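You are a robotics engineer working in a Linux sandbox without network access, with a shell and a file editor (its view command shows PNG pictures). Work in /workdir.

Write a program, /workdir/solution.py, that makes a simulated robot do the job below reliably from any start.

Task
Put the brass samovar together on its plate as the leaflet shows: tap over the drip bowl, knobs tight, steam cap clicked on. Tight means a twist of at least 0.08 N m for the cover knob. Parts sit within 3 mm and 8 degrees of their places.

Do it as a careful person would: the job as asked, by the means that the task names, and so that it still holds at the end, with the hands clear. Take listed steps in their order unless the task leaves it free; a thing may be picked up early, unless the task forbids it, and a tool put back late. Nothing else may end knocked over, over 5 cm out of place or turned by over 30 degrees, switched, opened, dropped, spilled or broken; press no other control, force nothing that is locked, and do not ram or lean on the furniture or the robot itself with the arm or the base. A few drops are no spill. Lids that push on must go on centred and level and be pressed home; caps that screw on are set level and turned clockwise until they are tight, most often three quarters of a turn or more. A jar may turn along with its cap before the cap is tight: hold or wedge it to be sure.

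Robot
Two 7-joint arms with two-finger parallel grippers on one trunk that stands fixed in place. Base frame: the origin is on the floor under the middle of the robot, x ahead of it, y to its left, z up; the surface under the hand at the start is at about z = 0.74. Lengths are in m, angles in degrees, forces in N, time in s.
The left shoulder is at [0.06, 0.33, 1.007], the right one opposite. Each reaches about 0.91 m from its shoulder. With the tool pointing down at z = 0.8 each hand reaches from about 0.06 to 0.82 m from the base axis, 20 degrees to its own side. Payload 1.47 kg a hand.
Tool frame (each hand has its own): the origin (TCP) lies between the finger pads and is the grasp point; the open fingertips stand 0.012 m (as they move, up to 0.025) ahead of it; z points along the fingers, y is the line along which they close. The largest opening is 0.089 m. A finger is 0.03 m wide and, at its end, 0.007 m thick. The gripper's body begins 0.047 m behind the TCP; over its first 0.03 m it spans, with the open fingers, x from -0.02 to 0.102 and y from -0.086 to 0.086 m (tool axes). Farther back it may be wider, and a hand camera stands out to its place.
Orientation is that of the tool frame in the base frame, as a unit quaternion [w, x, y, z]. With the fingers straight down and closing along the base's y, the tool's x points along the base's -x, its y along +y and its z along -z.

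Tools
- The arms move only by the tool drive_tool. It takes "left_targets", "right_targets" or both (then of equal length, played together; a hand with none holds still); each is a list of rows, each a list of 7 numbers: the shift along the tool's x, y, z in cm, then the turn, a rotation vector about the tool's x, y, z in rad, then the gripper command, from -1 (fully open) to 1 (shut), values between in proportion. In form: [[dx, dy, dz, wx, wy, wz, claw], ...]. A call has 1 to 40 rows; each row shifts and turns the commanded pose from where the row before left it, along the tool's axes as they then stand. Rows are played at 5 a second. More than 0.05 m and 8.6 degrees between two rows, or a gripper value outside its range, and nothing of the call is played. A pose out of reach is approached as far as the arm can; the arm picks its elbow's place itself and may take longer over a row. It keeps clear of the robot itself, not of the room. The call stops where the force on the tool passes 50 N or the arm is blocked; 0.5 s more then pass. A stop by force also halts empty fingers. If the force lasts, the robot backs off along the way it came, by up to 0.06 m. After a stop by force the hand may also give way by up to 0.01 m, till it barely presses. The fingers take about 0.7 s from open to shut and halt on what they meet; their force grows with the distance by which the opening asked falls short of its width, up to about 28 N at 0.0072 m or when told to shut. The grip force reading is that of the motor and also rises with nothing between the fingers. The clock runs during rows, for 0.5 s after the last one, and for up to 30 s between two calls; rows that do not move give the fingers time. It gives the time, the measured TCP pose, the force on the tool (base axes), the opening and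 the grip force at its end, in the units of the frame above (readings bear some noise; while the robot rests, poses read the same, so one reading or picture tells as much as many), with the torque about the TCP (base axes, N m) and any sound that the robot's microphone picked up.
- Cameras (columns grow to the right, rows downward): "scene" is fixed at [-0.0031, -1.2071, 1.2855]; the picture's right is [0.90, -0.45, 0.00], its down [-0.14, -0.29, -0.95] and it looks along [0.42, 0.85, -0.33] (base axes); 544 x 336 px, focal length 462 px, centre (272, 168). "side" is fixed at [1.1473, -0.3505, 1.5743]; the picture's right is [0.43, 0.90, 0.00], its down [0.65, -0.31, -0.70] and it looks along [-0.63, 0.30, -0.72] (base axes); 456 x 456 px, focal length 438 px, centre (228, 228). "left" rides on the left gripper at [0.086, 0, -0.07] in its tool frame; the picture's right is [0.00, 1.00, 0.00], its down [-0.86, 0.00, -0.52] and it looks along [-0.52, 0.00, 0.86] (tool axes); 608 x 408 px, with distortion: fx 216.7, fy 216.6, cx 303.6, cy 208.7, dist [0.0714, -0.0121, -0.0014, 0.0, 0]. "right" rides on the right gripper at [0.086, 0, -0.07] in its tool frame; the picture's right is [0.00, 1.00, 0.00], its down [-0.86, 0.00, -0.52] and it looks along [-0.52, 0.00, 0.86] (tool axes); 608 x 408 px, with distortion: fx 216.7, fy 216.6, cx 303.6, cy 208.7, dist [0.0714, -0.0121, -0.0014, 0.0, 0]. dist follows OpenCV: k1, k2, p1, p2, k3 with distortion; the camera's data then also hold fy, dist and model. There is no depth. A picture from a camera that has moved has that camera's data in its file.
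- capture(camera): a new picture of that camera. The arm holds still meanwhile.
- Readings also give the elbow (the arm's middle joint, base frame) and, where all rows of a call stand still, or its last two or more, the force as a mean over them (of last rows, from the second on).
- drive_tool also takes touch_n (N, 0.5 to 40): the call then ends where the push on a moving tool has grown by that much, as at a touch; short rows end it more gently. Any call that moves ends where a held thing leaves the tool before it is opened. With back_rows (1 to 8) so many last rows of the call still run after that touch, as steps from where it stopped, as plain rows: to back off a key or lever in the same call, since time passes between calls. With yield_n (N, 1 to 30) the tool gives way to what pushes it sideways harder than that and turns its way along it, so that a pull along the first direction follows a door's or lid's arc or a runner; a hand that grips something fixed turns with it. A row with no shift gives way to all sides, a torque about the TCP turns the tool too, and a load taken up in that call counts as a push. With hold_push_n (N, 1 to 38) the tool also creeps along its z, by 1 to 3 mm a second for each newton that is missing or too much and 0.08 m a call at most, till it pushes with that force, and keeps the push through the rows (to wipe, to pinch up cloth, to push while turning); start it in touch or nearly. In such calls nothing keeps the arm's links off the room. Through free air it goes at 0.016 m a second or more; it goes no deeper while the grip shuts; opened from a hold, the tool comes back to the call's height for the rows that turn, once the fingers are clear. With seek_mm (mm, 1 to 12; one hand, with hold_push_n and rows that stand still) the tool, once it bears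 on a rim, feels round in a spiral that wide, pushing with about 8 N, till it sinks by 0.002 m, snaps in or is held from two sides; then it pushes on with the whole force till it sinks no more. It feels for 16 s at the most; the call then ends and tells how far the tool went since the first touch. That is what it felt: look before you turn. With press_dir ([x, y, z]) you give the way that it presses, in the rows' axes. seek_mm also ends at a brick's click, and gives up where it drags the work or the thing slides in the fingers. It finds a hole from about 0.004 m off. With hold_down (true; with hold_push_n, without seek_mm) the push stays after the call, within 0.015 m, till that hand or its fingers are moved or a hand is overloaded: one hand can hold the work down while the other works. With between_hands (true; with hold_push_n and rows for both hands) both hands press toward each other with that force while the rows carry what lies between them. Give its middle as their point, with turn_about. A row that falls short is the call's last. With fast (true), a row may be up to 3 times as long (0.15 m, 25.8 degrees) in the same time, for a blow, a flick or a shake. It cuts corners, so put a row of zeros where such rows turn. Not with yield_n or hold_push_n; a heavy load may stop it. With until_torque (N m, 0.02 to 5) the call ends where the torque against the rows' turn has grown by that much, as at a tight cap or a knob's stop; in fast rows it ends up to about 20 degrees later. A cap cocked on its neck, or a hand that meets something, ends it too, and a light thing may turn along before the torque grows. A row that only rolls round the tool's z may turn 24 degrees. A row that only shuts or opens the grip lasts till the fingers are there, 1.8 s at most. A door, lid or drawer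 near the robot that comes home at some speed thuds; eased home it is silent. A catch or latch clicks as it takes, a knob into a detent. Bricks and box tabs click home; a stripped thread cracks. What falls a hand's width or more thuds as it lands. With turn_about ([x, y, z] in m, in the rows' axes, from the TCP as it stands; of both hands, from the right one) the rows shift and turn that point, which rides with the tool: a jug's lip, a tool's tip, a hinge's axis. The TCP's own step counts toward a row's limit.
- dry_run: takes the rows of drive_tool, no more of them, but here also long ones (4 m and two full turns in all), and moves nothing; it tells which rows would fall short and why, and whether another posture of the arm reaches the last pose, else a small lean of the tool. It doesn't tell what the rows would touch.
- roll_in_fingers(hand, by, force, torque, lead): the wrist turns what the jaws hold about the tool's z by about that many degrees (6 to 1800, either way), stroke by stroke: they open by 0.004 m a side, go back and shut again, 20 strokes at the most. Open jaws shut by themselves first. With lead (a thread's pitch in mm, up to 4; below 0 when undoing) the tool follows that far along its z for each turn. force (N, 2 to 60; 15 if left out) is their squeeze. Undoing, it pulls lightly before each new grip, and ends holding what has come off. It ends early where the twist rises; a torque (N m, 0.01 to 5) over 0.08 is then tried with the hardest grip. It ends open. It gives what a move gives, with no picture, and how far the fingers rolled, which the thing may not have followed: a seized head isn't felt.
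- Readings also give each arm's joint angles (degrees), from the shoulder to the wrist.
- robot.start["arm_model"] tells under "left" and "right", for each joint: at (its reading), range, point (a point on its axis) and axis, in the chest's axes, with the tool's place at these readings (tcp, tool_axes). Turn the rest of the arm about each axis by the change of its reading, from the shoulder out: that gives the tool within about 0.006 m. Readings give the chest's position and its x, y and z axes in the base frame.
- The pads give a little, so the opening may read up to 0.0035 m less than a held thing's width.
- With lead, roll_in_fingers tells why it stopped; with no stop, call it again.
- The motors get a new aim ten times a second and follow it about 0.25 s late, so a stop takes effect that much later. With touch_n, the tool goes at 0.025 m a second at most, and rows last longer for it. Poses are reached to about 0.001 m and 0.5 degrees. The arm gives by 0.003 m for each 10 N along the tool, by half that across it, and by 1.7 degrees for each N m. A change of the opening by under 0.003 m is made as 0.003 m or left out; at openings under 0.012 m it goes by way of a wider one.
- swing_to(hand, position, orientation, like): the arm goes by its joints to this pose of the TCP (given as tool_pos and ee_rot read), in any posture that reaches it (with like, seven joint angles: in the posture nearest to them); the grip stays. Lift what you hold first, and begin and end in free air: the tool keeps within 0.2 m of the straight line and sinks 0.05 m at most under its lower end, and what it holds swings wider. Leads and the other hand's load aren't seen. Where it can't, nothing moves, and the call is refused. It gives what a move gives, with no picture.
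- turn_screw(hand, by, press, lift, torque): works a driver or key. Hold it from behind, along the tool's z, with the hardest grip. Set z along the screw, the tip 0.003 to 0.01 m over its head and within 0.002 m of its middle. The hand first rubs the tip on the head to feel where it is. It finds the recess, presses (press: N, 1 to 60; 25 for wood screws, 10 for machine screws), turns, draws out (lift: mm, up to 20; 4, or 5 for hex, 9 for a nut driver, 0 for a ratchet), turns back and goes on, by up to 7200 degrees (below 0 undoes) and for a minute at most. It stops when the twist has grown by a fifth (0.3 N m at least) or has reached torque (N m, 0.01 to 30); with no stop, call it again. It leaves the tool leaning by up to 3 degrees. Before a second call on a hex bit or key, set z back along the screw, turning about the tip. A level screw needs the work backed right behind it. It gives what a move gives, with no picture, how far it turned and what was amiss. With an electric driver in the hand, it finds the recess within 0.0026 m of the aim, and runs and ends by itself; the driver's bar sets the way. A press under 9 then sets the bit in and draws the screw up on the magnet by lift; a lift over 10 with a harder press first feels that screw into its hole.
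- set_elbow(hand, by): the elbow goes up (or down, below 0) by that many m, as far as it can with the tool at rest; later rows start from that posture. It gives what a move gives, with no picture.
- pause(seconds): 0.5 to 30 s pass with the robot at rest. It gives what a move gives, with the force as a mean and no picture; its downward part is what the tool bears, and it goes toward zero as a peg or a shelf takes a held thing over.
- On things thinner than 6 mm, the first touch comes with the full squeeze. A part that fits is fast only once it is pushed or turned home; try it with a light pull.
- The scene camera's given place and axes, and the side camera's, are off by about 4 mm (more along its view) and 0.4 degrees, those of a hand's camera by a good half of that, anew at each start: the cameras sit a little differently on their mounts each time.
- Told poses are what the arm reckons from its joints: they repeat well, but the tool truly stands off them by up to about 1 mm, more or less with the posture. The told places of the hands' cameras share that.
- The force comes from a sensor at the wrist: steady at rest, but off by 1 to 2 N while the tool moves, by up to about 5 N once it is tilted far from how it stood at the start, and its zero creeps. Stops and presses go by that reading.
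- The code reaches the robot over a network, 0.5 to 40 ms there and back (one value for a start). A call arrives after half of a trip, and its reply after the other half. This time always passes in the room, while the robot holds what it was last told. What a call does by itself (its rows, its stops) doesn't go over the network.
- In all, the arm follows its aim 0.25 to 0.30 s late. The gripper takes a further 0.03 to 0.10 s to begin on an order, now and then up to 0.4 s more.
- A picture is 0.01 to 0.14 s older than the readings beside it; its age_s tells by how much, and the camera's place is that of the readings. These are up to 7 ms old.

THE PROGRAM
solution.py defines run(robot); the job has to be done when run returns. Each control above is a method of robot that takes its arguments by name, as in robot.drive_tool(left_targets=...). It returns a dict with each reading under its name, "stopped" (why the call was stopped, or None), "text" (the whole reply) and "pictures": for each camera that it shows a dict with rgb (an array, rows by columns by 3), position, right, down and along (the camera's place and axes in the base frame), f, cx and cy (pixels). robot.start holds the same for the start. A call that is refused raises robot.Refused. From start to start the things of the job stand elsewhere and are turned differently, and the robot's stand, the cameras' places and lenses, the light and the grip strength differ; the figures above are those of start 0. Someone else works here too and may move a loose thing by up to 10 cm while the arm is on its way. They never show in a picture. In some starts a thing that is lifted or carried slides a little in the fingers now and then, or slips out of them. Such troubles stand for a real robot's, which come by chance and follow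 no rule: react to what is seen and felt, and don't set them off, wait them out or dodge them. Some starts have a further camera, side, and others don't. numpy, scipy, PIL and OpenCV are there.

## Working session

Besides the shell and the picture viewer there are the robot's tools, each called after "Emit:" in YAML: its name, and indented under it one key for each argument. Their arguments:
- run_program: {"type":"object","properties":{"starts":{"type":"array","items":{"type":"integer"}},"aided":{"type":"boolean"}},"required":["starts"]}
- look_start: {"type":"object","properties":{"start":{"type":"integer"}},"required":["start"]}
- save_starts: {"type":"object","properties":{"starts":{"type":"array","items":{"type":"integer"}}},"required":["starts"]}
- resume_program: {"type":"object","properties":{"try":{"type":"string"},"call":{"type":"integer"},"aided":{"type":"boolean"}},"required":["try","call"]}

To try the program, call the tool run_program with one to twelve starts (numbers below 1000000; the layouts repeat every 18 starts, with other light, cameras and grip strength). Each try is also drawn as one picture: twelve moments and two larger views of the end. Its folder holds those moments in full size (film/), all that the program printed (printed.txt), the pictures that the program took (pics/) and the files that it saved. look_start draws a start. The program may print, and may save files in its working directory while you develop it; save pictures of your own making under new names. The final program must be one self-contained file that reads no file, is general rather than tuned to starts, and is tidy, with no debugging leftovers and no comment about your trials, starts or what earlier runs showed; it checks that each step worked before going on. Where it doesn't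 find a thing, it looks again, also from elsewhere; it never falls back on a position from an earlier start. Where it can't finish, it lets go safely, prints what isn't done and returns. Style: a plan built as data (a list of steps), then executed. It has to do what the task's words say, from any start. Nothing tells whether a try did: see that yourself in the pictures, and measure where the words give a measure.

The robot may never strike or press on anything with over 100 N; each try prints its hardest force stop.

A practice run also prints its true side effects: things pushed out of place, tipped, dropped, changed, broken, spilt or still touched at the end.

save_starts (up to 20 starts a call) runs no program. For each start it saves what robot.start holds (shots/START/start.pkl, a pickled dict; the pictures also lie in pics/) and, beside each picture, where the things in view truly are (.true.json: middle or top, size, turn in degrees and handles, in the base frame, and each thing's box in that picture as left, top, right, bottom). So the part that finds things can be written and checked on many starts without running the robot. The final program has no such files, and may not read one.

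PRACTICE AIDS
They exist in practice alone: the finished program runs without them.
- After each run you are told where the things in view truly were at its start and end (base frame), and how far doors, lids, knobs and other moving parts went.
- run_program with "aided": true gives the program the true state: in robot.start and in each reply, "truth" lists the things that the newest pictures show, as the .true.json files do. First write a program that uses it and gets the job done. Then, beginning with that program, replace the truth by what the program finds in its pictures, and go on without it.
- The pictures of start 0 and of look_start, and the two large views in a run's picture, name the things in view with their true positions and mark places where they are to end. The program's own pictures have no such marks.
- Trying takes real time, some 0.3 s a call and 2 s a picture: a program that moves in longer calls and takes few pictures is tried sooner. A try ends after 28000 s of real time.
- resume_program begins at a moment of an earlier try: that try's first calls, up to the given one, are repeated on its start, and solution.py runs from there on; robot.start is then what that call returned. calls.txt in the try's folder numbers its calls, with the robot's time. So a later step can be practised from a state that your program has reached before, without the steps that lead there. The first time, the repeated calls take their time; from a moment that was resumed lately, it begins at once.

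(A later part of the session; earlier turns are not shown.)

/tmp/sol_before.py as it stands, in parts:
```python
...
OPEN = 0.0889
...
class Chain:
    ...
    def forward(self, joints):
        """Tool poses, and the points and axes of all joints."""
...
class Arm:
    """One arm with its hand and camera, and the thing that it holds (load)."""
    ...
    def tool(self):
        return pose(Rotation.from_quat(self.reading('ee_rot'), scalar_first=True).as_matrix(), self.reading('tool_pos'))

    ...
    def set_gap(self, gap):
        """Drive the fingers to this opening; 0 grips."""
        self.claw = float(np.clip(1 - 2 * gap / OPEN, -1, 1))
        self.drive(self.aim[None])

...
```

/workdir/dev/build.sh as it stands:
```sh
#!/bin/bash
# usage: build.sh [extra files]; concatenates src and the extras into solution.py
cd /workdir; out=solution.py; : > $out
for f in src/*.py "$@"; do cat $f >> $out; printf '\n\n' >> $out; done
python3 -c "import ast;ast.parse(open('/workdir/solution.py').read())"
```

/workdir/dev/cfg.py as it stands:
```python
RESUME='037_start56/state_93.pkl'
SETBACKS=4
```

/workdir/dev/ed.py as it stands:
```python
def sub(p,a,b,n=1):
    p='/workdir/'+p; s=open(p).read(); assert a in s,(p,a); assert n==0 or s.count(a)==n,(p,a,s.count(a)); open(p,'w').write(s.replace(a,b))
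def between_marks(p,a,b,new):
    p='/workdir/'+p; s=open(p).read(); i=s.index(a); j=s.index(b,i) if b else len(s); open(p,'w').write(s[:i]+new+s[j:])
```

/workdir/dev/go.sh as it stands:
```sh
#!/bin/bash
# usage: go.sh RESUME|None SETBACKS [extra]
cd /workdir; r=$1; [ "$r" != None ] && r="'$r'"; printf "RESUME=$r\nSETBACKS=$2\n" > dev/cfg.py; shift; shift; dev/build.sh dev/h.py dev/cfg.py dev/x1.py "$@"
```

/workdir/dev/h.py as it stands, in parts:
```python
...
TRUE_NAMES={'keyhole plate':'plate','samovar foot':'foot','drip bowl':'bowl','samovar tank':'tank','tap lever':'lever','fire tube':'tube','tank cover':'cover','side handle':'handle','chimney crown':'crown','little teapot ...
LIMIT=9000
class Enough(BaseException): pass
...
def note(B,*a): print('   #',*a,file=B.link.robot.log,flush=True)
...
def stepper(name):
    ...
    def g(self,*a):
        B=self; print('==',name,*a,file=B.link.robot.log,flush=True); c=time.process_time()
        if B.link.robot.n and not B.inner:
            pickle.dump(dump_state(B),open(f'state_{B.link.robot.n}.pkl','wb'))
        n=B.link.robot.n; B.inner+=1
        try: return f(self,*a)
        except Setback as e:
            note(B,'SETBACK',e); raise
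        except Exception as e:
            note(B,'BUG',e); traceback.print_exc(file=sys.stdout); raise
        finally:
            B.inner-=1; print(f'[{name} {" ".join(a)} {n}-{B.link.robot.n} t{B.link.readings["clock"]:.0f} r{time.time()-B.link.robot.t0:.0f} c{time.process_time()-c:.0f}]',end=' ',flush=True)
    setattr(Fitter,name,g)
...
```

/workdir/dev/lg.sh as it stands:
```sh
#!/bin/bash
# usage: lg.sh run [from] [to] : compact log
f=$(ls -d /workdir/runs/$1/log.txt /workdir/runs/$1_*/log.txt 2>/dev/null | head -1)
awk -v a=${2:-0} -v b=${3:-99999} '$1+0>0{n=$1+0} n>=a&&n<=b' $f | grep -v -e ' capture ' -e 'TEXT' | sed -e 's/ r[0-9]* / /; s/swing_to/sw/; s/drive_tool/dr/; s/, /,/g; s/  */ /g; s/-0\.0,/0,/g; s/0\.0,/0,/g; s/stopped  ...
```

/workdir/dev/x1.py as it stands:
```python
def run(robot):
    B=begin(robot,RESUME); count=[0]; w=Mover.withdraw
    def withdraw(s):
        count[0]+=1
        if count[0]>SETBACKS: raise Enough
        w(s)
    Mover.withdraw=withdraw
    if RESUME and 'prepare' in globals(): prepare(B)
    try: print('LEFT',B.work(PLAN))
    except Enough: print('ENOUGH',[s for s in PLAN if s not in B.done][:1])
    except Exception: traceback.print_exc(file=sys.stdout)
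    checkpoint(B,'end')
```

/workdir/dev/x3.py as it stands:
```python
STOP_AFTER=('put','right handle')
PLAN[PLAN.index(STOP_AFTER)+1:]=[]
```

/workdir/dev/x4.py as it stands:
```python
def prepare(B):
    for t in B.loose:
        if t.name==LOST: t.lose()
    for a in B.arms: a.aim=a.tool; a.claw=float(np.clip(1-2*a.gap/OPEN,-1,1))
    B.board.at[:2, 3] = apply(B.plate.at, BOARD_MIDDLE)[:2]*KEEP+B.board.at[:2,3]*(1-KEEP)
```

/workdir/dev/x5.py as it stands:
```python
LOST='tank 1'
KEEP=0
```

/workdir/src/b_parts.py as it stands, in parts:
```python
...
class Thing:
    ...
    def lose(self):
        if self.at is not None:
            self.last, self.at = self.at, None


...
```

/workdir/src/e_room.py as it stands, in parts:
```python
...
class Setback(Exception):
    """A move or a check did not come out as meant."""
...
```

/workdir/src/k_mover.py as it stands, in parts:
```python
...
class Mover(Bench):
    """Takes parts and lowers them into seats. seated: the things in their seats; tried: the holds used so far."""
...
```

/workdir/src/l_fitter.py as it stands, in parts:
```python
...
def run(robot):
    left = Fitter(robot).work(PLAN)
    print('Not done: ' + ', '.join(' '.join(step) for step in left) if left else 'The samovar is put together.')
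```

```bash
cd /workdir; printf "LOST='handle 2'\nKEEP=1\n" > dev/x5.py;  dev/go.sh 037_start46/state_167.pkl 4 dev/x3.py dev/x4.py dev/x5.py; for f in $(grep -l 'slipped' runs/*/log.txt); do echo $f; grep -v -e capture -e TEXT $f | grep -B3 'SETBACK.*slipped' | sed -e 's/ r[0-9]* / /; s/, /,/g; s/M \[[^]]*\]//' | cut -c1-175; done | tail -60
```

```text
runs/028_start2/log.txt
262 t394.2 drive_tool left 1x[0.0,-0.0,0.0,0.0,-0.0,-0.0] c1.00  [0.6175,0.4005,0.7657] F [0.2,-0.2,0.1]  gap 0.0501 27.7  
263 t396.6 drive_tool left 5x[-0.59,0.0,-3.96,0.0,-0.0,-0.0] c1.00  [0.6183,0.3999,0.8046] F [0.6,-0.1,-0.3]  gap 0.0501 28.2  
264 t398.5 swing_to left   [0.6186,0.3776,0.8394] [-4,22,-6,113,32,41,90] F [0.8,0.1,1.2]  gap 0.0 21.8 stopped (left hand): the held thing left the tool 
   # SETBACK the handle 2 slipped out of the fingers
runs/031_start32/log.txt
104 t182.3 drive_tool right 5x[-1.02,0.0,-3.87,0.0,0.0,0.0] c1.00  [0.371,0.3033,0.8261] F [0.2,-0.3,-0.6]  gap 0.0719 27.9  
105 t183.3 swing_to right   [0.3764,0.2937,0.8671] [55,46,7,69,10,58,115] F [0.3,-0.3,0.2]  gap 0.0649 3.7  
106 t183.8 swing_to right   [0.3766,0.294,0.868] [55,46,7,68,10,58,115] F [0.3,-0.1,0.2]  gap 0.0024 3.2 stopped (right hand): the held thing left the tool 
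   # SETBACK the bowl 1 slipped out of the fingers
--
225 t372.0 drive_tool left 1x[0.0,0.0,0.0,0.0,0.0,0.0] c1.00  [0.5701,0.4899,0.766] F [0.2,0.7,0.0]  gap 0.0499 27.6  
226 t373.6 drive_tool left 5x[-0.21,0.01,-3.99,0.0,0.0,0.0] c1.00  [0.5702,0.4897,0.8059] F [0.1,0.5,-0.5]  gap 0.0499 27.7  
227 t375.3 swing_to left   [0.7388,0.4263,1.0305] [-6,27,-1,77,-4,56,88] F [0.1,1.9,1.0]  gap 0.0 21.9 stopped (left hand): the held thing left the tool {'heard': 'thud'}
   # SETBACK the handle 2 slipped out of the fingers
--
248 t418.0 drive_tool left 5x[0.0,0.0,2.2,0.0,0.0,0.0] c-0.30 {'touch_n': 4} [0.7798,0.3748,0.768] F [0.1,1.1,0.0]  gap 0.0581 0.1  
249 t419.5 drive_tool left 1x[0.0,0.0,0.0,0.0,0.0,0.0] c1.00  [0.7797,0.3745,0.768] F [-0.2,1.5,-0.4]  gap 0.0499 27.6  
250 t421.0 drive_tool left 5x[0.53,-0.05,-3.96,0.0,0.0,0.0] c1.00  [0.7802,0.3746,0.8051] F [0.1,1.2,-0.2]  gap 0.0 22.7 stopped in row 5 (left hand): the held thing left the 
   # SETBACK the handle 2 slipped out of the fingers
--
545 t1091.5 drive_tool left 5x[0.0,0.0,2.2,0.0,0.0,0.0] c-0.30 {'touch_n': 4} [0.4111,0.2909,0.7785] F [-0.5,-0.4,1.6]  gap 0.0581 0.1  
546 t1093.0 drive_tool left 1x[0.0,0.0,0.0,0.0,0.0,0.0] c1.00  [0.4111,0.2909,0.7787] F [-0.6,-0.1,1.9]  gap 0.0499 27.2  
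547 t1094.6 drive_tool left 5x[3.4,0.01,-2.11,0.0,0.0,0.0] c1.00  [0.4111,0.2911,0.8193] F [-0.1,-0.2,1.7]  gap 0.0161 3.2 stopped in row 5 (left hand): the held thing left th
   # SETBACK the handle 1 slipped out of the fingers
runs/034_start30/log.txt
65 t136.3 drive_tool left 1x[0.0,0.0,0.0,0.0,0.0,0.0] c1.00  [0.446,0.1291,0.81] F [-1.1,-0.8,0.2]  gap 0.0532 27.5  
66 t137.9 drive_tool left 5x[-1.04,0.01,-3.86,0.0,0.0,0.0] c1.00  [0.4461,0.1289,0.8503] F [-1.0,-0.8,-2.5]  gap 0.0532 28.1  
67 t139.5 swing_to left   [0.5131,0.0172,0.8394] [28,30,4,96,10,64,44] F [-2.2,-1.7,-1.2]  gap 0.0 16.7 stopped (left hand): the held thing left the tool 
   # SETBACK the foot 1 slipped out of the fingers
runs/034_start53/log.txt
290 t554.5 drive_tool right 1x[0.0,0.0,0.0,0.0,0.0,0.0] c1.00  [0.6623,-0.4923,0.7708] F [-1.1,-1.9,0.3]  gap 0.016 28.2  
291 t556.1 drive_tool right 5x[3.45,0.01,-2.02,0.0,0.0,0.0] c1.00  [0.6624,-0.4923,0.8105] F [-0.8,-1.4,0.3]  gap 0.016 28.4  
292 t557.8 swing_to right   [0.7426,-0.4518,0.8598] [-31,42,11,108,-44,-26,11] F [0.3,2.4,3.2]  gap 0.0 22.9 stopped (right hand): the held thing left the tool 
   # SETBACK the handle 2 slipped out of the fingers
--
809 t1441.0 drive_tool right 1x[0.0,0.0,0.0,0.0,0.0,0.0] c1.00  [0.6384,0.1358,0.7951] F [-1.1,-2.3,-0.1]  gap 0.0148 28.1  
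810 t1442.5 drive_tool right 5x[2.0,0.0,-3.46,0.0,0.0,0.0] c1.00  [0.6385,0.1362,0.8348] F [-1.4,-2.0,-0.8]  gap 0.0148 28.1  
811 t1444.4 swing_to right   [0.5949,0.1252,0.93] [46,31,-4,91,-22,33,44] F [-1.6,-2.0,-0.3]  gap 0.0 22.9 stopped (right hand): the held thing left the tool {'heard': 'thud'}
   # SETBACK the lid 1 slipped out of the fingers
```

Emit:
resume_program:
  try: "036_start46"
  call: 330
  aided: true

```text
start 46: the program ran to its end; ended at 847 s after 63 calls; force stops 0; side effects: none; picture: runs/040_start46/film.png
truly, at the start (base frame, m): keyhole plate middle [0.583, -0.02, 0.757], turned -90.0 degrees; samovar foot middle [0.48, 0.14, 0.777], turned -90.0 degrees; drip bowl middle [0.429, 0.244, 0.769], turned -176.0 degrees; samovar tank middle [0.7, 0.235, 0.814], turned -96.0 degrees; tap lever middle [0.513, 0.457, 0.765], turned -21.0 degrees; fire tube middle [0.568, 0.417, 0.822], turned 174.0 degrees; tank cover middle [0.495, -0.205, 0.763], turned -90.0 degrees; side handle middle [0.65, 0.386, 0.766], turned 108.0 degrees; side handle middle [0.586, -0.414, 0.768], turned 127.0 degrees; chimney crown middle [0.62, -0.17, 0.77], turned -90.0 degrees; little teapot middle [0.67, -0.274, 0.786], turned 167.0 degrees; little teapot top middle [0.71, -0.16, 0.767], turned -90.0 degrees; cover knob middle [0.502, -0.437, 0.763], turned 74.0 degrees; cover knob middle [0.66, -0.379, 0.763], turned -47.0 degrees; steam cap middle [0.687, -0.418, 0.76], turned 30.0 degrees; samovar parts board middle [0.58, -0.02, 0.756], turned -90.0 degrees
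truly, at the end (base frame, m): keyhole plate middle [0.583, -0.02, 0.757], turned -90.0 degrees; samovar foot middle [0.63, -0.02, 0.781], turned -104.0 degrees; drip bowl middle [0.521, -0.02, 0.773], turned -125.0 degrees; samovar tank middle [0.603, -0.021, 0.857], turned -89.0 degrees; tap lever middle [0.542, -0.022, 0.86], turned -89.0 degrees; fire tube middle [0.568, 0.417, 0.822], turned 174.0 degrees; tank cover middle [0.495, -0.205, 0.763], turned -90.0 degrees; side handle middle [0.632, -0.1, 0.899], turned -89.0 degrees; side handle middle [0.629, 0.058, 0.899], turned 91.0 degrees; chimney crown middle [0.62, -0.17, 0.77], turned -90.0 degrees; little teapot middle [0.67, -0.274, 0.786], turned 167.0 degrees; little teapot top middle [0.71, -0.16, 0.767], turned -90.0 degrees; cover knob middle [0.502, -0.437, 0.763], turned 74.0 degrees; cover knob middle [0.66, -0.379, 0.763], turned -47.0 degrees; steam cap middle [0.687, -0.418, 0.76], turned 30.0 degrees; churn crank middle [0.33, 0.626, 1.026], turned to 0.0 degrees (shut 0.0, open 360.0)
truly, parts that move: churn crank turns from 0 (shut) to 360 (open) degrees: 0 at the start, 0 to 0 on the way, 0 at the end
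[put right handle 167-228 t840 r195 c65] LEFT []
== end at call 230 clock 846.8 real 200
```

```bash
cd /workdir/dev; W=170 ./lg.sh 040_start46 | grep -e '#' -e == -e STOP
```

```text
== put right handle
 # examine handle 2 [1. 0.64] true-mine [ 0.1 -0.8 0.4] tilt 160/159.3 yaw 197.0/106.9
 # examine handle 2 [1. 0.62] true-mine [-0.2 -0.9 0.2] tilt 160/158.6 yaw 197.0/107.1
 # plan handle 2 LAY-BY [-0.08 0.2 0. ] tilt 90 8 left 19.1
 # near handle 2 left (20.7,0,26.6) lean 4 in part 155
 # sight handle 2 [0.9 1. ] true-mine [ 0.2 -0.1 -0.6] tilt 92/90.1 yaw 193.0/161.9
 # lower True [0.2 0.4 2.1]
 # examine handle 2 [1. 0.64] true-mine [-0.5 -0.1 0.5] tilt 90/88.4 yaw 165.0/-102.0
 # plan handle 2 seat 90 right 8.6
 # near handle 2 right (20.7,0,26.6) lean 2 in part 90
 # sight handle 2 [0.71 0.69] true-mine [ 0.1 -0.2 0. ] tilt 1/1.9 yaw 0.0/-90.0 true-mine [ 0.9 -0.3 0.3] tilt 0/0.1 yaw 1.0/0.8
223 t837.2 dr right 16x[-3.7,-0.05,-0.15,0,0,0.0] c1.00 {'touch_n': 3} [0.6323,-0.1228,0.9091] F [-1.0,1.6,2.8] M [-0.31,-0.01,-0.17] gap 0.05 28.1 STOP16 
 # lower True [ 0.1 0.2 -0.1]
 # sits handle 2 [1. 0.78] true-mine [ 0.3 -0.5 0.2] tilt 3/0.7 yaw 1.0/-88.9
 # off [ 0.7 0.5 -0.3] 0.8 0.3
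== end
```

```bash
cd /workdir; cat > dev/x6.py <<'E'
import random
DROP=0.36; RND=random.Random(); DROPPED=set()
_take=Mover.take; _swing=Arm.swing
def drop_now(arm):
    arm.drop_at=None; t=arm.load; print('   # DROP',t.name,arm.tool[:3,3].round(3),file=arm.link.robot.log,flush=True)
    arm.load=None; arm.set_gap(min(arm.gap+0.012,OPEN)); arm.set_gap(min(arm.gap+0.02,OPEN)); arm.set_gap(0); t.lose()
    raise Setback(f'dropped {t.name}')
def take(self,thing,ways,views):
    way=_take(self,thing,ways,views); way.arm.drop_at=None
    if thing.name not in DROPPED and RND.random()<DROP:
        DROPPED.add(thing.name)
        if RND.random()<.25: drop_now(way.arm)
        way.arm.drop_at=RND.uniform(.02,.2)
    return way
def swing(self,goal,splits=3):
    if self.load is not None and getattr(self,'drop_at',None):
        way=np.linspace(self.joints,goal,40); p=self.chain.forward(way)[0][:,:3,3]; run=np.r_[0,np.cumsum(np.linalg.norm(np.diff(p,axis=0),axis=1))]
        left,self.drop_at=self.drop_at,None
        if run[-1]>left:
            _swing(self,way[np.searchsorted(run,left)]); drop_now(self)
        _swing(self,goal,splits); self.drop_at=left-run[-1]; return
    _swing(self,goal,splits)
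Mover.take=take; Arm.swing=swing
E
sed -i 's/^LIMIT=9000/LIMIT=7500/' dev/h.py; python - <<'E'
import sys; sys.path.insert(0,'/workdir/dev')
from ed import *
sub('dev/h.py',"""B.inner-=1; print(f'[{name} {" ".join(a)} {n}-{B.link.robot.n} t{B.link.readings["clock"]:.0f} r{time.time()-B.link.robot.t0:.0f} c{time.process_time()-c:.0f}]',end=' ',flush=True)""","""B.inner-=1; note(B,f'[{name} {" ".join(a)} {n}-{B.link.robot.n} t{B.link.readings["clock"]:.0f} r{time.time()-B.link.robot.t0:.0f} c{time.process_time()-c:.0f}]')""")
E
dev/go.sh None 16 dev/x6.py; df -h /workdir | tail -1; du -sh runs
```

```text
/dev/vda        252G  7.5G   74G  10% /
5.9G	runs
```

Emit:
run_program:
  starts: [72,74,75,77,78,81,84,87]
  aided: true

```text
start 72: the program ran to its end; ended at 1621 s after 916 calls; force stops 0; side effects: none; picture: runs/041_start72/film.png
truly, at the start (base frame, m): keyhole plate middle [0.483, -0.02, 0.757], turned -90.0 degrees; samovar foot middle [0.333, 0.134, 0.777], turned -172.0 degrees; drip bowl middle [0.32, 0.271, 0.769], turned -13.0 degrees; samovar tank middle [0.684, 0.185, 0.802], turned -3.0 degrees; tap lever middle [0.569, 0.44, 0.765], turned -173.0 degrees; fire tube middle [0.458, 0.52, 0.76], turned 0.0 degrees; tank cover middle [0.385, -0.198, 0.763], turned -73.0 degrees; side handle middle [0.512, 0.356, 0.757], turned -117.0 degrees; side handle middle [0.426, -0.397, 0.757], turned 28.0 degrees; chimney crown middle [0.52, -0.17, 0.77], turned -90.0 degrees; little teapot middle [0.58, -0.305, 0.786], turned -80.0 degrees; little teapot top middle [0.686, -0.032, 0.755], turned -158.0 degrees; cover knob middle [0.431, -0.306, 0.762], turned 139.0 degrees; cover knob middle [0.566, -0.475, 0.75], turned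 -114.0 degrees; steam cap middle [0.493, -0.285, 0.76], turned 153.0 degrees; samovar parts board middle [0.48, -0.02, 0.756], turned -90.0 degrees
truly, at the end (base frame, m): keyhole plate middle [0.484, -0.02, 0.757], turned -90.0 degrees; samovar foot middle [0.53, -0.02, 0.781], turned 160.0 degrees; drip bowl middle [0.421, -0.021, 0.773], turned -133.0 degrees; samovar tank middle [0.501, -0.02, 0.857], turned -89.0 degrees; tap lever middle [0.44, -0.021, 0.86], turned 91.0 degrees; fire tube middle [0.53, -0.021, 0.887], turned -74.0 degrees; tank cover middle [0.53, -0.021, 0.925], turned -89.0 degrees; side handle middle [0.531, -0.099, 0.899], turned -89.0 degrees; side handle middle [0.528, 0.059, 0.899], turned 91.0 degrees; chimney crown middle [0.53, -0.02, 0.963], turned -106.0 degrees; little teapot middle [0.531, -0.02, 1.005], turned -89.0 degrees; little teapot top middle [0.531, -0.02, 1.047], turned -156.0 degrees; cover knob middle [0.529, 0.026, 0.939], turned 157.0 degrees; cover knob middle [0.53, -0.068, 0.939], turned -7.0 degrees; steam cap middle [0.486, -0.021, 0.935], turned -16.0 degrees; churn crank middle [0.23, 0.626, 1.026], turned to 0.0 degrees (shut 0.0, open 360.0)
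truly, parts that move: churn crank turns from 0 (shut) to 360 (open) degrees: 0 at the start, 0 to 0 on the way, 0 at the end
put tank: dropped tank 1
put left handle: no free way to bring the handle 1
put right handle: dropped handle 2
put steam cap: dropped cap 1
put crown: dropped crown 1
put teapot: dropped pot 1
LEFT []
== end at call 916 clock 1620.9 real 2907

start 74: the program ran to its end; ended at 2024 s after 1211 calls; force stops 0; side effects: none; picture: runs/041_start74/film.png
truly, at the start (base frame, m): keyhole plate middle [0.633, -0.07, 0.757], turned -90.0 degrees; samovar foot middle [0.631, 0.156, 0.777], turned -101.0 degrees; drip bowl middle [0.463, 0.212, 0.769], turned 120.0 degrees; samovar tank middle [0.863, 0.149, 0.791], turned 18.0 degrees; tap lever middle [0.579, 0.256, 0.777], turned -17.0 degrees; fire tube middle [0.699, 0.33, 0.822], turned 148.0 degrees; tank cover middle [0.529, -0.255, 0.763], turned -94.0 degrees; side handle middle [0.61, 0.376, 0.75], turned 72.0 degrees; side handle middle [0.667, -0.484, 0.757], turned -90.0 degrees; chimney crown middle [0.67, -0.22, 0.77], turned -90.0 degrees; little teapot middle [0.73, -0.355, 0.786], turned -80.0 degrees; little teapot top middle [0.76, -0.21, 0.767], turned -90.0 degrees; cover knob middle [0.548, -0.434, 0.763], turned -80.0 degrees; cover knob middle [0.566, -0.552, 0.75], turned -130.0 degrees; steam cap middle [0.642, -0.41, 0.76], turned 24.0 degrees; samovar parts board middle [0.63, -0.07, 0.756], turned -90.0 degrees
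truly, at the end (base frame, m): keyhole plate middle [0.634, -0.071, 0.757], turned -90.0 degrees; samovar foot middle [0.681, -0.071, 0.781], turned 170.0 degrees; drip bowl middle [0.571, -0.072, 0.773], turned 91.0 degrees; samovar tank middle [0.654, -0.072, 0.857], turned -89.0 degrees; tap lever middle [0.592, -0.073, 0.86], turned -89.0 degrees; fire tube middle [0.682, -0.071, 0.887], turned 174.0 degrees; tank cover middle [0.681, -0.072, 0.925], turned -87.0 degrees; side handle middle [0.684, -0.15, 0.899], turned -89.0 degrees; side handle middle [0.68, 0.008, 0.899], turned 91.0 degrees; chimney crown middle [0.682, -0.072, 0.963], turned -88.0 degrees; little teapot middle [0.683, -0.071, 1.005], turned -89.0 degrees; little teapot top middle [0.683, -0.071, 1.047], turned -87.0 degrees; cover knob middle [0.684, -0.119, 0.939], turned 90.0 degrees; cover knob middle [0.679, -0.025, 0.939], turned 135.0 degrees; steam cap middle [0.637, -0.074, 0.935], turned 2.0 degrees; churn crank middle [0.38, 0.576, 1.026], turned to 0.0 degrees (shut 0.0, open 360.0)
truly, parts that move: churn crank turns from 0 (shut) to 360 (open) degrees: 0 at the start, 0 to 0 on the way, 0 at the end
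put foot: dropped foot 1
put right handle: dropped handle 2
put fire tube: dropped tube 1
put steam cap: dropped cap 1
put steam cap: the cap 1 would not go in
put right knob: dropped knob 2
put right knob: no way to take the knob 2
put crown: dropped crown 1
put teapot top: dropped lid 1
LEFT []
== end at call 1208 clock 2024.1 real 3470

start 75: the program ran to its end; ended at 1601 s after 883 calls; force stops 0; side effects: none; picture: runs/041_start75/film.png
truly, at the start (base frame, m): keyhole plate middle [0.483, 0.13, 0.757], turned -90.0 degrees; samovar foot middle [0.347, 0.301, 0.777], turned 116.0 degrees; drip bowl middle [0.313, 0.411, 0.769], turned -4.0 degrees; samovar tank middle [0.64, 0.378, 0.814], turned 130.0 degrees; tap lever middle [0.384, 0.469, 0.777], turned -170.0 degrees; fire tube middle [0.508, 0.673, 0.759], turned 179.0 degrees; tank cover middle [0.395, -0.055, 0.763], turned -90.0 degrees; side handle middle [0.374, 0.61, 0.745], turned -65.0 degrees; side handle middle [0.549, -0.285, 0.757], turned -165.0 degrees; chimney crown middle [0.516, -0.047, 0.77], turned 69.0 degrees; little teapot middle [0.555, -0.155, 0.786], turned -173.0 degrees; little teapot top middle [0.668, 0.121, 0.761], turned -128.0 degrees; cover knob middle [0.491, -0.346, 0.75], turned -128.0 degrees; cover knob middle [0.426, -0.336, 0.75], turned 47.0 degrees; steam cap middle [0.411, -0.232, 0.76], turned 108.0 degrees; samovar parts board middle [0.48, 0.13, 0.756], turned -90.0 degrees
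truly, at the end (base frame, m): keyhole plate middle [0.484, 0.13, 0.757], turned -90.0 degrees; samovar foot middle [0.53, 0.131, 0.781], turned 137.0 degrees; drip bowl middle [0.421, 0.13, 0.773], turned -48.0 degrees; samovar tank middle [0.502, 0.132, 0.857], turned -91.0 degrees; tap lever middle [0.442, 0.133, 0.86], turned 88.0 degrees; fire tube middle [0.53, 0.132, 0.887], turned 135.0 degrees; tank cover middle [0.53, 0.132, 0.925], turned -91.0 degrees; side handle middle [0.531, 0.21, 0.899], turned 89.0 degrees; side handle middle [0.528, 0.052, 0.899], turned -91.0 degrees; chimney crown middle [0.53, 0.132, 0.963], turned 99.0 degrees; little teapot middle [0.53, 0.133, 1.005], turned -91.0 degrees; little teapot top middle [0.531, 0.133, 1.047], turned -95.0 degrees; cover knob middle [0.531, 0.179, 0.939], turned 168.0 degrees; cover knob middle [0.529, 0.085, 0.939], turned -63.0 degrees; steam cap middle [0.486, 0.133, 0.935], turned 166.0 degrees; churn crank middle [0.23, 0.776, 1.026], turned to 0.0 degrees (shut 0.0, open 360.0)
truly, parts that move: churn crank turns from 0 (shut) to 360 (open) degrees: 0 at the start, 0 to 0 on the way, 0 at the end
clear: dropped lid 1
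put foot: dropped foot 1
put tank: dropped tank 1
put fire tube: dropped tube 1
put cover: dropped cover 1
put steam cap: dropped cap 1
LEFT []
== end at call 882 clock 1600.7 real 2776

start 77: the program ran to its end; ended at 1309 s after 759 calls; force stops 0; side effects: none; picture: runs/041_start77/film.png
truly, at the start (base frame, m): keyhole plate middle [0.533, 0.03, 0.757], turned -90.0 degrees; samovar foot middle [0.383, 0.2, 0.777], turned 169.0 degrees; drip bowl middle [0.376, 0.339, 0.769], turned 86.0 degrees; samovar tank middle [0.658, 0.26, 0.814], turned -131.0 degrees; tap lever middle [0.583, 0.421, 0.777], turned 79.0 degrees; fire tube middle [0.554, 0.57, 0.76], turned -180.0 degrees; tank cover middle [0.445, -0.155, 0.763], turned -90.0 degrees; side handle middle [0.634, 0.413, 0.769], turned -164.0 degrees; side handle middle [0.531, -0.191, 0.757], turned 176.0 degrees; chimney crown middle [0.57, -0.12, 0.77], turned -90.0 degrees; little teapot middle [0.667, -0.281, 0.786], turned 84.0 degrees; little teapot top middle [0.695, 0.105, 0.767], turned -87.0 degrees; cover knob middle [0.459, -0.444, 0.751], turned -97.0 degrees; cover knob middle [0.528, -0.439, 0.75], turned -94.0 degrees; steam cap middle [0.413, -0.372, 0.76], turned 1.0 degrees; samovar parts board middle [0.53, 0.03, 0.756], turned -90.0 degrees
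truly, at the end (base frame, m): keyhole plate middle [0.534, 0.03, 0.757], turned -90.0 degrees; samovar foot middle [0.581, 0.03, 0.781], turned 135.0 degrees; drip bowl middle [0.47, 0.03, 0.773], turned 101.0 degrees; samovar tank middle [0.553, 0.03, 0.857], turned -89.0 degrees; tap lever middle [0.492, 0.029, 0.86], turned 91.0 degrees; fire tube middle [0.581, 0.031, 0.887], turned 89.0 degrees; tank cover middle [0.58, 0.031, 0.925], turned -90.0 degrees; side handle middle [0.581, 0.109, 0.899], turned 91.0 degrees; side handle middle [0.582, -0.049, 0.899], turned -89.0 degrees; chimney crown middle [0.581, 0.031, 0.963], turned -104.0 degrees; little teapot middle [0.582, 0.031, 1.005], turned -90.0 degrees; little teapot top middle [0.582, 0.031, 1.047], turned -100.0 degrees; cover knob middle [0.581, -0.016, 0.939], turned 99.0 degrees; cover knob middle [0.58, 0.078, 0.939], turned 165.0 degrees; steam cap middle [0.536, 0.031, 0.935], turned 154.0 degrees; churn crank middle [0.28, 0.676, 1.026], turned to 0.0 degrees (shut 0.0, open 360.0)
truly, parts that move: churn crank turns from 0 (shut) to 360 (open) degrees: 0 at the start, 0 to 0 on the way, 0 at the end
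clear: dropped lid 1
put foot: dropped foot 1
put drip bowl: dropped bowl 1
LEFT []
== end at call 759 clock 1309.0 real 2446

start 78: the program ran to its end; ended at 1430 s after 808 calls; force stops 0; side effects: none; picture: runs/041_start78/film.png
truly, at the start (base frame, m): keyhole plate middle [0.433, 0.08, 0.757], turned -90.0 degrees; samovar foot middle [0.322, 0.254, 0.777], turned -60.0 degrees; drip bowl middle [0.287, 0.388, 0.769], turned -23.0 degrees; samovar tank middle [0.631, 0.317, 0.803], turned 168.0 degrees; tap lever middle [0.476, 0.462, 0.777], turned -24.0 degrees; fire tube middle [0.438, 0.552, 0.81], turned 0.0 degrees; tank cover middle [0.313, -0.096, 0.763], turned -17.0 degrees; side handle middle [0.385, 0.514, 0.757], turned -13.0 degrees; side handle middle [0.383, -0.294, 0.757], turned -177.0 degrees; chimney crown middle [0.47, -0.07, 0.77], turned -90.0 degrees; little teapot middle [0.52, -0.2, 0.786], turned -39.0 degrees; little teapot top middle [0.56, -0.06, 0.767], turned -90.0 degrees; cover knob middle [0.374, -0.347, 0.763], turned -58.0 degrees; cover knob middle [0.29, -0.382, 0.75], turned -103.0 degrees; steam cap middle [0.449, -0.403, 0.748], turned -166.0 degrees; samovar leaflet middle [0.732, -0.177, 0.873], turned -90.0 degrees
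truly, at the end (base frame, m): keyhole plate middle [0.434, 0.08, 0.757], turned -90.0 degrees; samovar foot middle [0.482, 0.08, 0.781], turned -44.0 degrees; drip bowl middle [0.371, 0.08, 0.773], turned 37.0 degrees; samovar tank middle [0.454, 0.08, 0.857], turned -90.0 degrees; tap lever middle [0.393, 0.081, 0.86], turned -90.0 degrees; fire tube middle [0.482, 0.079, 0.887], turned -61.0 degrees; tank cover middle [0.482, 0.079, 0.925], turned -91.0 degrees; side handle middle [0.482, 0.001, 0.899], turned -90.0 degrees; side handle middle [0.482, 0.159, 0.899], turned 90.0 degrees; chimney crown middle [0.482, 0.079, 0.963], turned -56.0 degrees; little teapot middle [0.481, 0.08, 1.005], turned -91.0 degrees; little teapot top middle [0.482, 0.079, 1.047], turned -115.0 degrees; cover knob middle [0.481, 0.032, 0.939], turned -102.0 degrees; cover knob middle [0.482, 0.126, 0.939], turned 46.0 degrees; steam cap middle [0.438, 0.079, 0.935], turned -163.0 degrees; churn crank middle [0.18, 0.726, 1.026], turned to 0.0 degrees (shut 0.0, open 360.0)
truly, parts that move: churn crank turns from 0 (shut) to 360 (open) degrees: 0 at the start, 0 to 0 on the way, 0 at the end
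put foot: dropped foot 1
put left handle: dropped handle 1
put right handle: dropped handle 2
put right knob: dropped knob 2
LEFT []
== end at call 808 clock 1430.4 real 2846

start 81: the program ran to its end; ended at 1251 s after 741 calls; force stops 0; side effects: none; picture: runs/041_start81/film.png
truly, at the start (base frame, m): keyhole plate middle [0.583, 0.13, 0.757], turned -90.0 degrees; samovar foot middle [0.555, 0.288, 0.777], turned -84.0 degrees; drip bowl middle [0.423, 0.375, 0.769], turned -165.0 degrees; samovar tank middle [0.814, 0.414, 0.802], turned 120.0 degrees; tap lever middle [0.535, 0.591, 0.765], turned -84.0 degrees; fire tube middle [0.659, 0.482, 0.822], turned -37.0 degrees; tank cover middle [0.495, -0.055, 0.763], turned -90.0 degrees; side handle middle [0.562, 0.42, 0.757], turned -111.0 degrees; side handle middle [0.586, -0.309, 0.755], turned -151.0 degrees; chimney crown middle [0.417, 0.072, 0.77], turned 165.0 degrees; little teapot middle [0.718, -0.195, 0.786], turned -90.0 degrees; little teapot top middle [0.71, -0.01, 0.767], turned -90.0 degrees; cover knob middle [0.482, -0.277, 0.762], turned 54.0 degrees; cover knob middle [0.468, -0.326, 0.75], turned 89.0 degrees; steam cap middle [0.672, -0.309, 0.76], turned 2.0 degrees; samovar parts board middle [0.58, 0.13, 0.756], turned -90.0 degrees
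truly, at the end (base frame, m): keyhole plate middle [0.584, 0.13, 0.757], turned -90.0 degrees; samovar foot middle [0.631, 0.13, 0.781], turned -114.0 degrees; drip bowl middle [0.52, 0.13, 0.773], turned -163.0 degrees; samovar tank middle [0.602, 0.131, 0.857], turned -91.0 degrees; tap lever middle [0.541, 0.133, 0.86], turned -90.0 degrees; fire tube middle [0.631, 0.131, 0.887], turned -75.0 degrees; tank cover middle [0.63, 0.131, 0.925], turned -92.0 degrees; side handle middle [0.632, 0.21, 0.899], turned 89.0 degrees; side handle middle [0.629, 0.052, 0.899], turned -91.0 degrees; chimney crown middle [0.631, 0.131, 0.963], turned -75.0 degrees; little teapot middle [0.631, 0.132, 1.005], turned -91.0 degrees; little teapot top middle [0.631, 0.132, 1.047], turned -76.0 degrees; cover knob middle [0.632, 0.178, 0.939], turned 152.0 degrees; cover knob middle [0.629, 0.084, 0.939], turned -147.0 degrees; steam cap middle [0.587, 0.133, 0.935], turned 175.0 degrees; churn crank middle [0.33, 0.776, 1.026], turned to 0.0 degrees (shut 0.0, open 360.0)
truly, parts that move: churn paddle turns from 0 (shut) to 360 (open) degrees: 0 at the start, 0 to 0 on the way, 0 at the end; churn crank turns from 0 (shut) to 360 (open) degrees: 0 at the start, 0 to 0 on the way, 0 at the end
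put right handle: dropped handle 2
put fire tube: dropped tube 1
put right knob: dropped knob 2
LEFT []
== end at call 740 clock 1250.6 real 2528

start 84: the program ran to its end; ended at 1194 s after 701 calls; force stops 0; side effects: none; picture: runs/041_start84/film.png
truly, at the start (base frame, m): keyhole plate middle [0.483, -0.02, 0.757], turned -90.0 degrees; samovar foot middle [0.38, 0.14, 0.777], turned -90.0 degrees; drip bowl middle [0.362, 0.284, 0.769], turned 174.0 degrees; samovar tank middle [0.649, 0.201, 0.804], turned -61.0 degrees; tap lever middle [0.429, 0.389, 0.777], turned 160.0 degrees; fire tube middle [0.53, 0.375, 0.822], turned 139.0 degrees; tank cover middle [0.395, -0.205, 0.763], turned -90.0 degrees; side handle middle [0.487, 0.45, 0.745], turned 64.0 degrees; side handle middle [0.41, -0.368, 0.757], turned -163.0 degrees; chimney crown middle [0.3, -0.075, 0.767], turned -98.0 degrees; little teapot middle [0.433, -0.497, 0.774], turned 174.0 degrees; little teapot top middle [0.61, -0.145, 0.767], turned -179.0 degrees; cover knob middle [0.537, -0.404, 0.763], turned -8.0 degrees; cover knob middle [0.586, -0.409, 0.763], turned -178.0 degrees; steam cap middle [0.462, -0.306, 0.76], turned 108.0 degrees; samovar parts board middle [0.48, -0.02, 0.756], turned -90.0 degrees
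truly, at the end (base frame, m): keyhole plate middle [0.484, -0.02, 0.757], turned -90.0 degrees; samovar foot middle [0.53, -0.02, 0.781], turned -67.0 degrees; drip bowl middle [0.42, -0.02, 0.773], turned -125.0 degrees; samovar tank middle [0.501, -0.02, 0.857], turned -91.0 degrees; tap lever middle [0.44, -0.019, 0.86], turned 89.0 degrees; fire tube middle [0.529, -0.021, 0.887], turned 164.0 degrees; tank cover middle [0.528, -0.021, 0.925], turned -88.0 degrees; side handle middle [0.53, 0.059, 0.899], turned 89.0 degrees; side handle middle [0.528, -0.099, 0.899], turned -91.0 degrees; chimney crown middle [0.529, -0.02, 0.963], turned 33.0 degrees; little teapot middle [0.53, -0.019, 1.005], turned -91.0 degrees; little teapot top middle [0.53, -0.02, 1.047], turned -165.0 degrees; cover knob middle [0.53, -0.068, 0.939], turned 119.0 degrees; cover knob middle [0.527, 0.026, 0.939], turned 139.0 degrees; steam cap middle [0.485, -0.022, 0.935], turned 133.0 degrees; churn crank middle [0.23, 0.626, 1.026], turned to 0.0 degrees (shut 0.0, open 360.0)
truly, parts that move: churn crank turns from 0 (shut) to 360 (open) degrees: 0 at the start, 0 to 0 on the way, 0 at the end
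put foot: dropped foot 1
put tap lever: dropped lever 1
put right knob: dropped knob 2
LEFT []
== end at call 700 clock 1194.2 real 2410

start 87: the program ran to its end; ended at 1471 s after 873 calls; force stops 0; side effects: none; picture: runs/041_start87/film.png
truly, at the start (base frame, m): keyhole plate middle [0.568, 0.083, 0.757], turned -90.0 degrees; samovar foot middle [0.569, 0.261, 0.777], turned -95.0 degrees; drip bowl middle [0.424, 0.353, 0.769], turned 83.0 degrees; samovar tank middle [0.766, 0.275, 0.802], turned 176.0 degrees; tap lever middle [0.512, 0.512, 0.777], turned 82.0 degrees; fire tube middle [0.652, 0.413, 0.822], turned -35.0 degrees; tank cover middle [0.429, -0.113, 0.763], turned -111.0 degrees; side handle middle [0.573, 0.523, 0.75], turned 104.0 degrees; side handle middle [0.512, -0.396, 0.745], turned -10.0 degrees; chimney crown middle [0.604, -0.067, 0.77], turned -90.0 degrees; little teapot middle [0.662, -0.276, 0.786], turned -71.0 degrees; little teapot top middle [0.722, -0.132, 0.767], turned -74.0 degrees; cover knob middle [0.565, -0.393, 0.751], turned -79.0 degrees; cover knob middle [0.57, -0.213, 0.763], turned 105.0 degrees; steam cap middle [0.49, -0.282, 0.76], turned 159.0 degrees; samovar parts board middle [0.564, 0.083, 0.756], turned -90.0 degrees
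truly, at the end (base frame, m): keyhole plate middle [0.568, 0.083, 0.757], turned -90.0 degrees; samovar foot middle [0.614, 0.083, 0.781], turned -138.0 degrees; drip bowl middle [0.504, 0.083, 0.773], turned 85.0 degrees; samovar tank middle [0.586, 0.082, 0.857], turned -88.0 degrees; tap lever middle [0.526, 0.08, 0.86], turned 91.0 degrees; fire tube middle [0.615, 0.083, 0.887], turned -68.0 degrees; tank cover middle [0.614, 0.083, 0.925], turned -89.0 degrees; side handle middle [0.617, 0.004, 0.899], turned -88.0 degrees; side handle middle [0.612, 0.162, 0.899], turned 92.0 degrees; chimney crown middle [0.614, 0.083, 0.963], turned -67.0 degrees; little teapot middle [0.614, 0.082, 1.005], turned -88.0 degrees; little teapot top middle [0.614, 0.082, 1.047], turned -88.0 degrees; cover knob middle [0.615, 0.036, 0.939], turned 65.0 degrees; cover knob middle [0.613, 0.13, 0.939], turned 132.0 degrees; steam cap middle [0.57, 0.082, 0.935], turned -18.0 degrees; churn crank middle [0.33, 0.726, 1.026], turned to 0.0 degrees (shut 0.0, open 360.0)
truly, parts that move: churn crank turns from 0 (shut) to 360 (open) degrees: 0 at the start, 0 to 0 on the way, 0 at the end
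put tank: dropped tank 1
put tap lever: dropped lever 1
put steam cap: dropped cap 1
put crown: dropped crown 1
put teapot: dropped pot 1
put teapot top: dropped lid 1
LEFT []
== end at call 873 clock 1471.0 real 2698
```

```bash
cd /workdir/dev; for n in 72 74 75 77 78 81 84 87; do echo -n "$n: "; grep -e '# stroke' -e '== tighten' ../runs/041_start$n/log.txt | awk '/==/{if(s)print s; s="";next}{a=b;b=c;c=$3; k++; s=a" "b" "c}END{print s}' | tr '\n' '|'; grep -c 'force on the tool' ../runs/041_start$n/log.txt; done; W=150 ./lg.sh 041_start74 | grep -e '#' -e == | sed -n '/== put steam cap/,/== tighten left/p' | cut -c1-150 | grep -v -e '# off' -e '\[insp'
```

```text
72: 0.01 0.157 0.22|0.009 0.107 0.102|14
74: -0.012 0.116 0.165|-0.002 0.133 0.178|24
75: 0.094 0.204 0.187|0.028 0.126 0.103|14
77: -0.002 0.162 0.236|-0.015 0.116 0.145|13
78: 0.099 0.12 0.235|-0.01 0.107 0.103|13
81: -0.041 0.262 0.241|0.011 0.166 0.136|14
84: 0.1 0.156 0.101|0.095 0.167 0.202|13
87: -0.016 0.172 0.19|0.015 0.157 0.178|14
== put steam cap
 # examine cap 1 [0. 0.41] true-mine [-0.1 -2.7 -0.4] tilt 90/90.0 yaw 114.0/96.3
 # examine cap 1 [0. 0.37] true-mine [ 1.1 -2.6 -0.2] tilt 90/90.0 yaw 114.0/-132.5
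 # examine cap 1 [0. 0.39] true-mine [ 0.9 -6.3 -0.7] tilt 90/96.4 yaw 114.0/-50.7
 # examine cap 1 [0. 0.24] true-mine [ 73.3 161.5 11.7] tilt 90/90.0 yaw 114.0/-95.6
 # examine cap 1 [1. 0.56] true-mine [ 0.1 -2.5 -0.2] tilt 90/90.0 yaw 114.0/-158.7
 # plan cap 1 seat 16 right 9.1
 # near cap 1 right (0,0,10) lean 0 in part 90
 # DROP cap 1 [ 0.597 -0.332 0.84 ]
 # SETBACK dropped cap 1
 # [put steam cap 428-502 t806 c24]
== inspect
== put steam cap
 # examine cap 1 [0. 0.31] true-mine [-11. 57.4 -0.1] tilt 90/90.0 yaw 212.0/-53.2
 # examine cap 1 [0. 0.22] true-mine [-138.4 114.7 -1.8] tilt 90/132.8 yaw 212.0/134.8
 # examine cap 1 [0. 0.25] true-mine [204. 156.4 11.7] tilt 90/89.9 yaw 212.0/-140.1
 # examine cap 1 [1. 0.62] true-mine [ 5.1 0.5 -0.7] tilt 90/97.0 yaw 212.0/30.1
 # examine cap 1 [1. 0.58] true-mine [ 2.6 -0.5 -3.4] tilt 90/8.3 yaw 212.0/0.2
 # plan cap 1 seat 159 right 3.2
 # near cap 1 right (0,0,10) lean 11 in part 15
 # sight cap 1 [0.41 0.53] true-mine [-3. -1.8 -1.3] tilt 96/1.3 yaw 8.0/2.3 true-mine [ 1.3 -1. -1.4] tilt 0/0.1 yaw 3.0/2.6
 # lower False [-0.4 0.2 19.6]
 # sight cap 1 [0.48 0.52] true-mine [-2.9 -1.3 -1.1] tilt 94/0.4 yaw 6.0/2.3 true-mine [ 0.2 -0.5 -1.4] tilt 0/0.1 yaw 3.0/3.3
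 # lower False [-0.2 0.3 19.8]
 # sight cap 1 [0.46 0.53] true-mine [-2.3 -1.3 -1.8] tilt 94/0.5 yaw 6.0/2.4 true-mine [ 1. -0.8 -1.4] tilt 0/0.1 yaw 3.0/3.2
 # lower False [ 1. -0. 20.4]
 # sight cap 1 [0.45 0.52] true-mine [-2.7 -1.2 -1.5] tilt 94/1.0 yaw 6.0/2.4 true-mine [ 0.5 -1.1 -1.4] tilt 0/0.1 yaw 3.0/3.0
 # lower False [-1.1 0. 20.2]
 # sight cap 1 [0.39 0.49] true-mine [-2.3 -1.7 -2.1] tilt 95/0.5 yaw 7.0/2.5 true-mine [ 1.4 -1.3 -1.4] tilt 0/0.1 yaw 3.0/2.9
 # lower False [ 0.1 0.9 20.3]
 # sight cap 1 [0.42 0.5 ] true-mine [-1.8 -1.7 -2.4] tilt 94/0.5 yaw 6.0/2.6 true-mine [ 0.3 -1. -1.4] tilt 0/0.1 yaw 3.0/3.2
 # lower False [-0. -0.9 20.1]
 # SETBACK the cap 1 would not go in
 # [put steam cap 508-658 t1026 c30]
 # sight cap 1 [0.67 1. ] true-mine [ 4.1 1. -1. ] tilt 94/2.2 yaw 214.0/-149.6
 # lower True [ 0. -0.1 -0.7]
== inspect
== put steam cap
 # examine cap 1 [1. 0.54] true-mine [ 2.2 -1.3 -2. ] tilt 90/120.0 yaw 208.0/-164.2
 # plan cap 1 seat 3 right 17.2
 # near cap 1 right (0,0,8) lean 15 in part 105
 # sight cap 1 [0.22 0.39] true-mine [-3.6 -1.3 0. ] tilt 31/6.5 yaw 98.0/152.6 true-mine [ 0.1 -1.8 -1.3] tilt 0/0.2 yaw 3.0/3.8
 # sight cap 1 [0.28 0.41] true-mine [-2.8 -1.6 0.9] tilt 25/0.7 yaw 96.0/152.4 true-mine [-0. -1.2 -1.4] tilt 0/0.4 yaw 3.0/3.9
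 # lower True [-0.5 -0.1 1.5]
 # sits cap 1 [1. 0.42] true-mine [-3.9 -0.9 -0.4] tilt 24/0.2 yaw 97.0/152.5
 # [put steam cap 676-711 t1103 c7]
== click steam cap
 # near cap 1 left (0,0,21) lean 10 in part 10
 # sits cap 1 [1. 0.63] true-mine [ 0.1 -0.9 -1.3] tilt 0/0.2 yaw 94.0/3.9
 # [click steam cap 711-731 t1124 c0]
== put left knob
 # examine knob 1 [1. 0.84] true-mine [ 0.6 -1.7 -0.6] tilt 90/90.0 yaw -40.0/165.0
 # plan knob 1 seat 102 right 6.7
 # near knob 1 right (0,0,21) lean 45 in part 45
 # sight knob 1 [0.68 0.54] true-mine [ 0.2 -1.4 -1.1] tilt 1/0.1 yaw 227.0/-41.5 true-mine [-0.4 -1.5 -1.7] tilt 0/0.5 yaw 5.0/4.6
 # lower True [0.4 0.3 5.3]
 # sits knob 1 [1. 0.56] true-mine [-0.3 -0.5 -0.7] tilt 0/0.2 yaw 227.0/-41.5
 # [put left knob 731-759 t1171 c12]
== put right knob
 # examine knob 2 [1. 0.73] true-mine [ 0. -0.9 0.5] tilt 90/90.1 yaw 10.0/-116.9
 # plan knob 2 seat 138 right 6.6
 # near knob 2 right (0,0,21) lean 15 in part 75
 # DROP knob 2 [ 0.594 -0.298 0.873]
 # SETBACK dropped knob 2
 # [put right knob 759-777 t1200 c5]
== inspect
== put right knob
 # examine knob 2 [1. 0.68] true-mine [ 1.5 -1.7 0.6] tilt 90/90.0 yaw 91.0/-176.5
 # examine knob 2 [1. 0.74] true-mine [ 1.2 -1.8 0.3] tilt 90/90.0 yaw 91.0/-178.2
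 # SETBACK no way to take the knob 2
 # [put right knob 783-801 t1247 c46]
== inspect
== put right knob
 # examine knob 2 [1. 0.66] true-mine [ 2.1 -2. 0.7] tilt 90/89.9 yaw 91.0/-176.0
 # plan knob 2 LAY-BY [-0.13 -0.13 0.01] tilt 90 12 right 8.7
 # near knob 2 right (0,0,15) lean 0 in part 90
 # sight knob 2 [0.69 1. ] true-mine [ 1.3 -0.9 -0.1] tilt 89/89.9 yaw 119.0/30.3
 # lower True [-0.5 0.5 2. ]
 # examine knob 2 [1. 0.71] true-mine [ 0.2 -0.8 0.4] tilt 90/90.0 yaw 120.0/31.0
 # plan knob 2 seat 168 right 5.8
 # near knob 2 right (0,0,21) lean 45 in part 45
 # sight knob 2 [0.48 0.59] true-mine [ 1.4 -1.7 -0. ] tilt 0/0.5 yaw 182.0/79.7 true-mine [ 2.1 -1.4 -1.2] tilt 0/0.5 yaw 5.0/4.9
 # sight knob 2 [0.42 0.55] true-mine [ 1.6 -1.7 0.4] tilt 1/0.6 yaw 182.0/79.2 true-mine [ 2.4 -0.8 -1.1] tilt 0/0.4 yaw 5.0/4.9
 # lower True [0.4 0.4 4.3]
 # sits knob 2 [1. 0.47] true-mine [ 1.4 -0.5 0.4] tilt 0/0.1 yaw 182.0/79.3
 # [put right knob 808-859 t1378 c27]
== tighten left knob
```

```bash
cd /workdir/dev; W=150 ./lg.sh 041_start72 | sed -n '/== put left handle/,/== put right/p' | grep -e '#' -e '==' | cut -c1-150 | grep -v -e '# off' -e '\[insp'; ls ../runs/041_start72/state_* | tr '\n' ' ' | sed 's/..\/runs\/041_start72\///g'
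```

```text
== put left handle
 # examine handle 1 [1. 0.64] true-mine [-0.4 0.4 0.8] tilt 43/40.3 yaw 118.0/27.6
 # plan handle 1 seat 57 right 5.2
 # near handle 1 right (20.7,0,26.6) lean 15 in part 25
 # sight handle 1 [0.49 0.7 ] true-mine [-0.6 -0.8 0.8] tilt 12/12.2 yaw 180.0/90.1 true-mine [0.6 0.4 0.9] tilt 0/0.2 yaw 0.0/0.0
 # SETBACK no free way to bring the handle 1
 # [put left handle 271-290 t518 c7]
 # sight handle 1 [0.87 1. ] true-mine [ 0.6 -0.2 -0.9] tilt 44/45.7 yaw 90.0/0.5
 # sight handle 1 [0.86 1. ] true-mine [ 0.4 0.6 -0. ] tilt 41/43.0 yaw 90.0/-0.1
 # lower True [-0.3 0.4 2.1]
== inspect
== put left handle
 # examine handle 1 [1. 0.54] true-mine [-0.3 -0.3 0.7] tilt 43/43.0 yaw 90.0/-0.7
 # plan handle 1 seat 259 right 5.0
 # near handle 1 right (20.7,0,26.6) lean 8 in part 35
 # sight handle 1 [0.53 0.56] true-mine [-0.1 0.4 0.2] tilt 0/1.6 yaw 180.0/90.1 true-mine [ 0.6 -0.1 0.4] tilt 0/0.3 yaw 0.0/-0.1
 # lower True [0.1 0.4 0.6]
 # sits handle 1 [1. 0.74] true-mine [ 0.3 -0.6 -0. ] tilt 3/0.4 yaw 180.0/90.0
 # [put left handle 308-333 t585 c7]
== put right handle
state_138.pkl state_160.pkl state_179.pkl state_184.pkl state_243.pkl state_271.pkl state_303.pkl state_308.pkl state_333.pkl state_352.pkl state_357.pkl state_417.pkl state_468.pkl state_497.pkl state_50.pkl state_514.pkl state_519.pkl state_557.pkl state_577.pkl state_604.pkl state_631.pkl state_704.pkl state_71.pkl state_766.pkl state_786.pkl state_791.pkl state_826.pkl state_843.pkl state_848.pkl state_882.pkl state_909.pkl state_916.pkl 
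```

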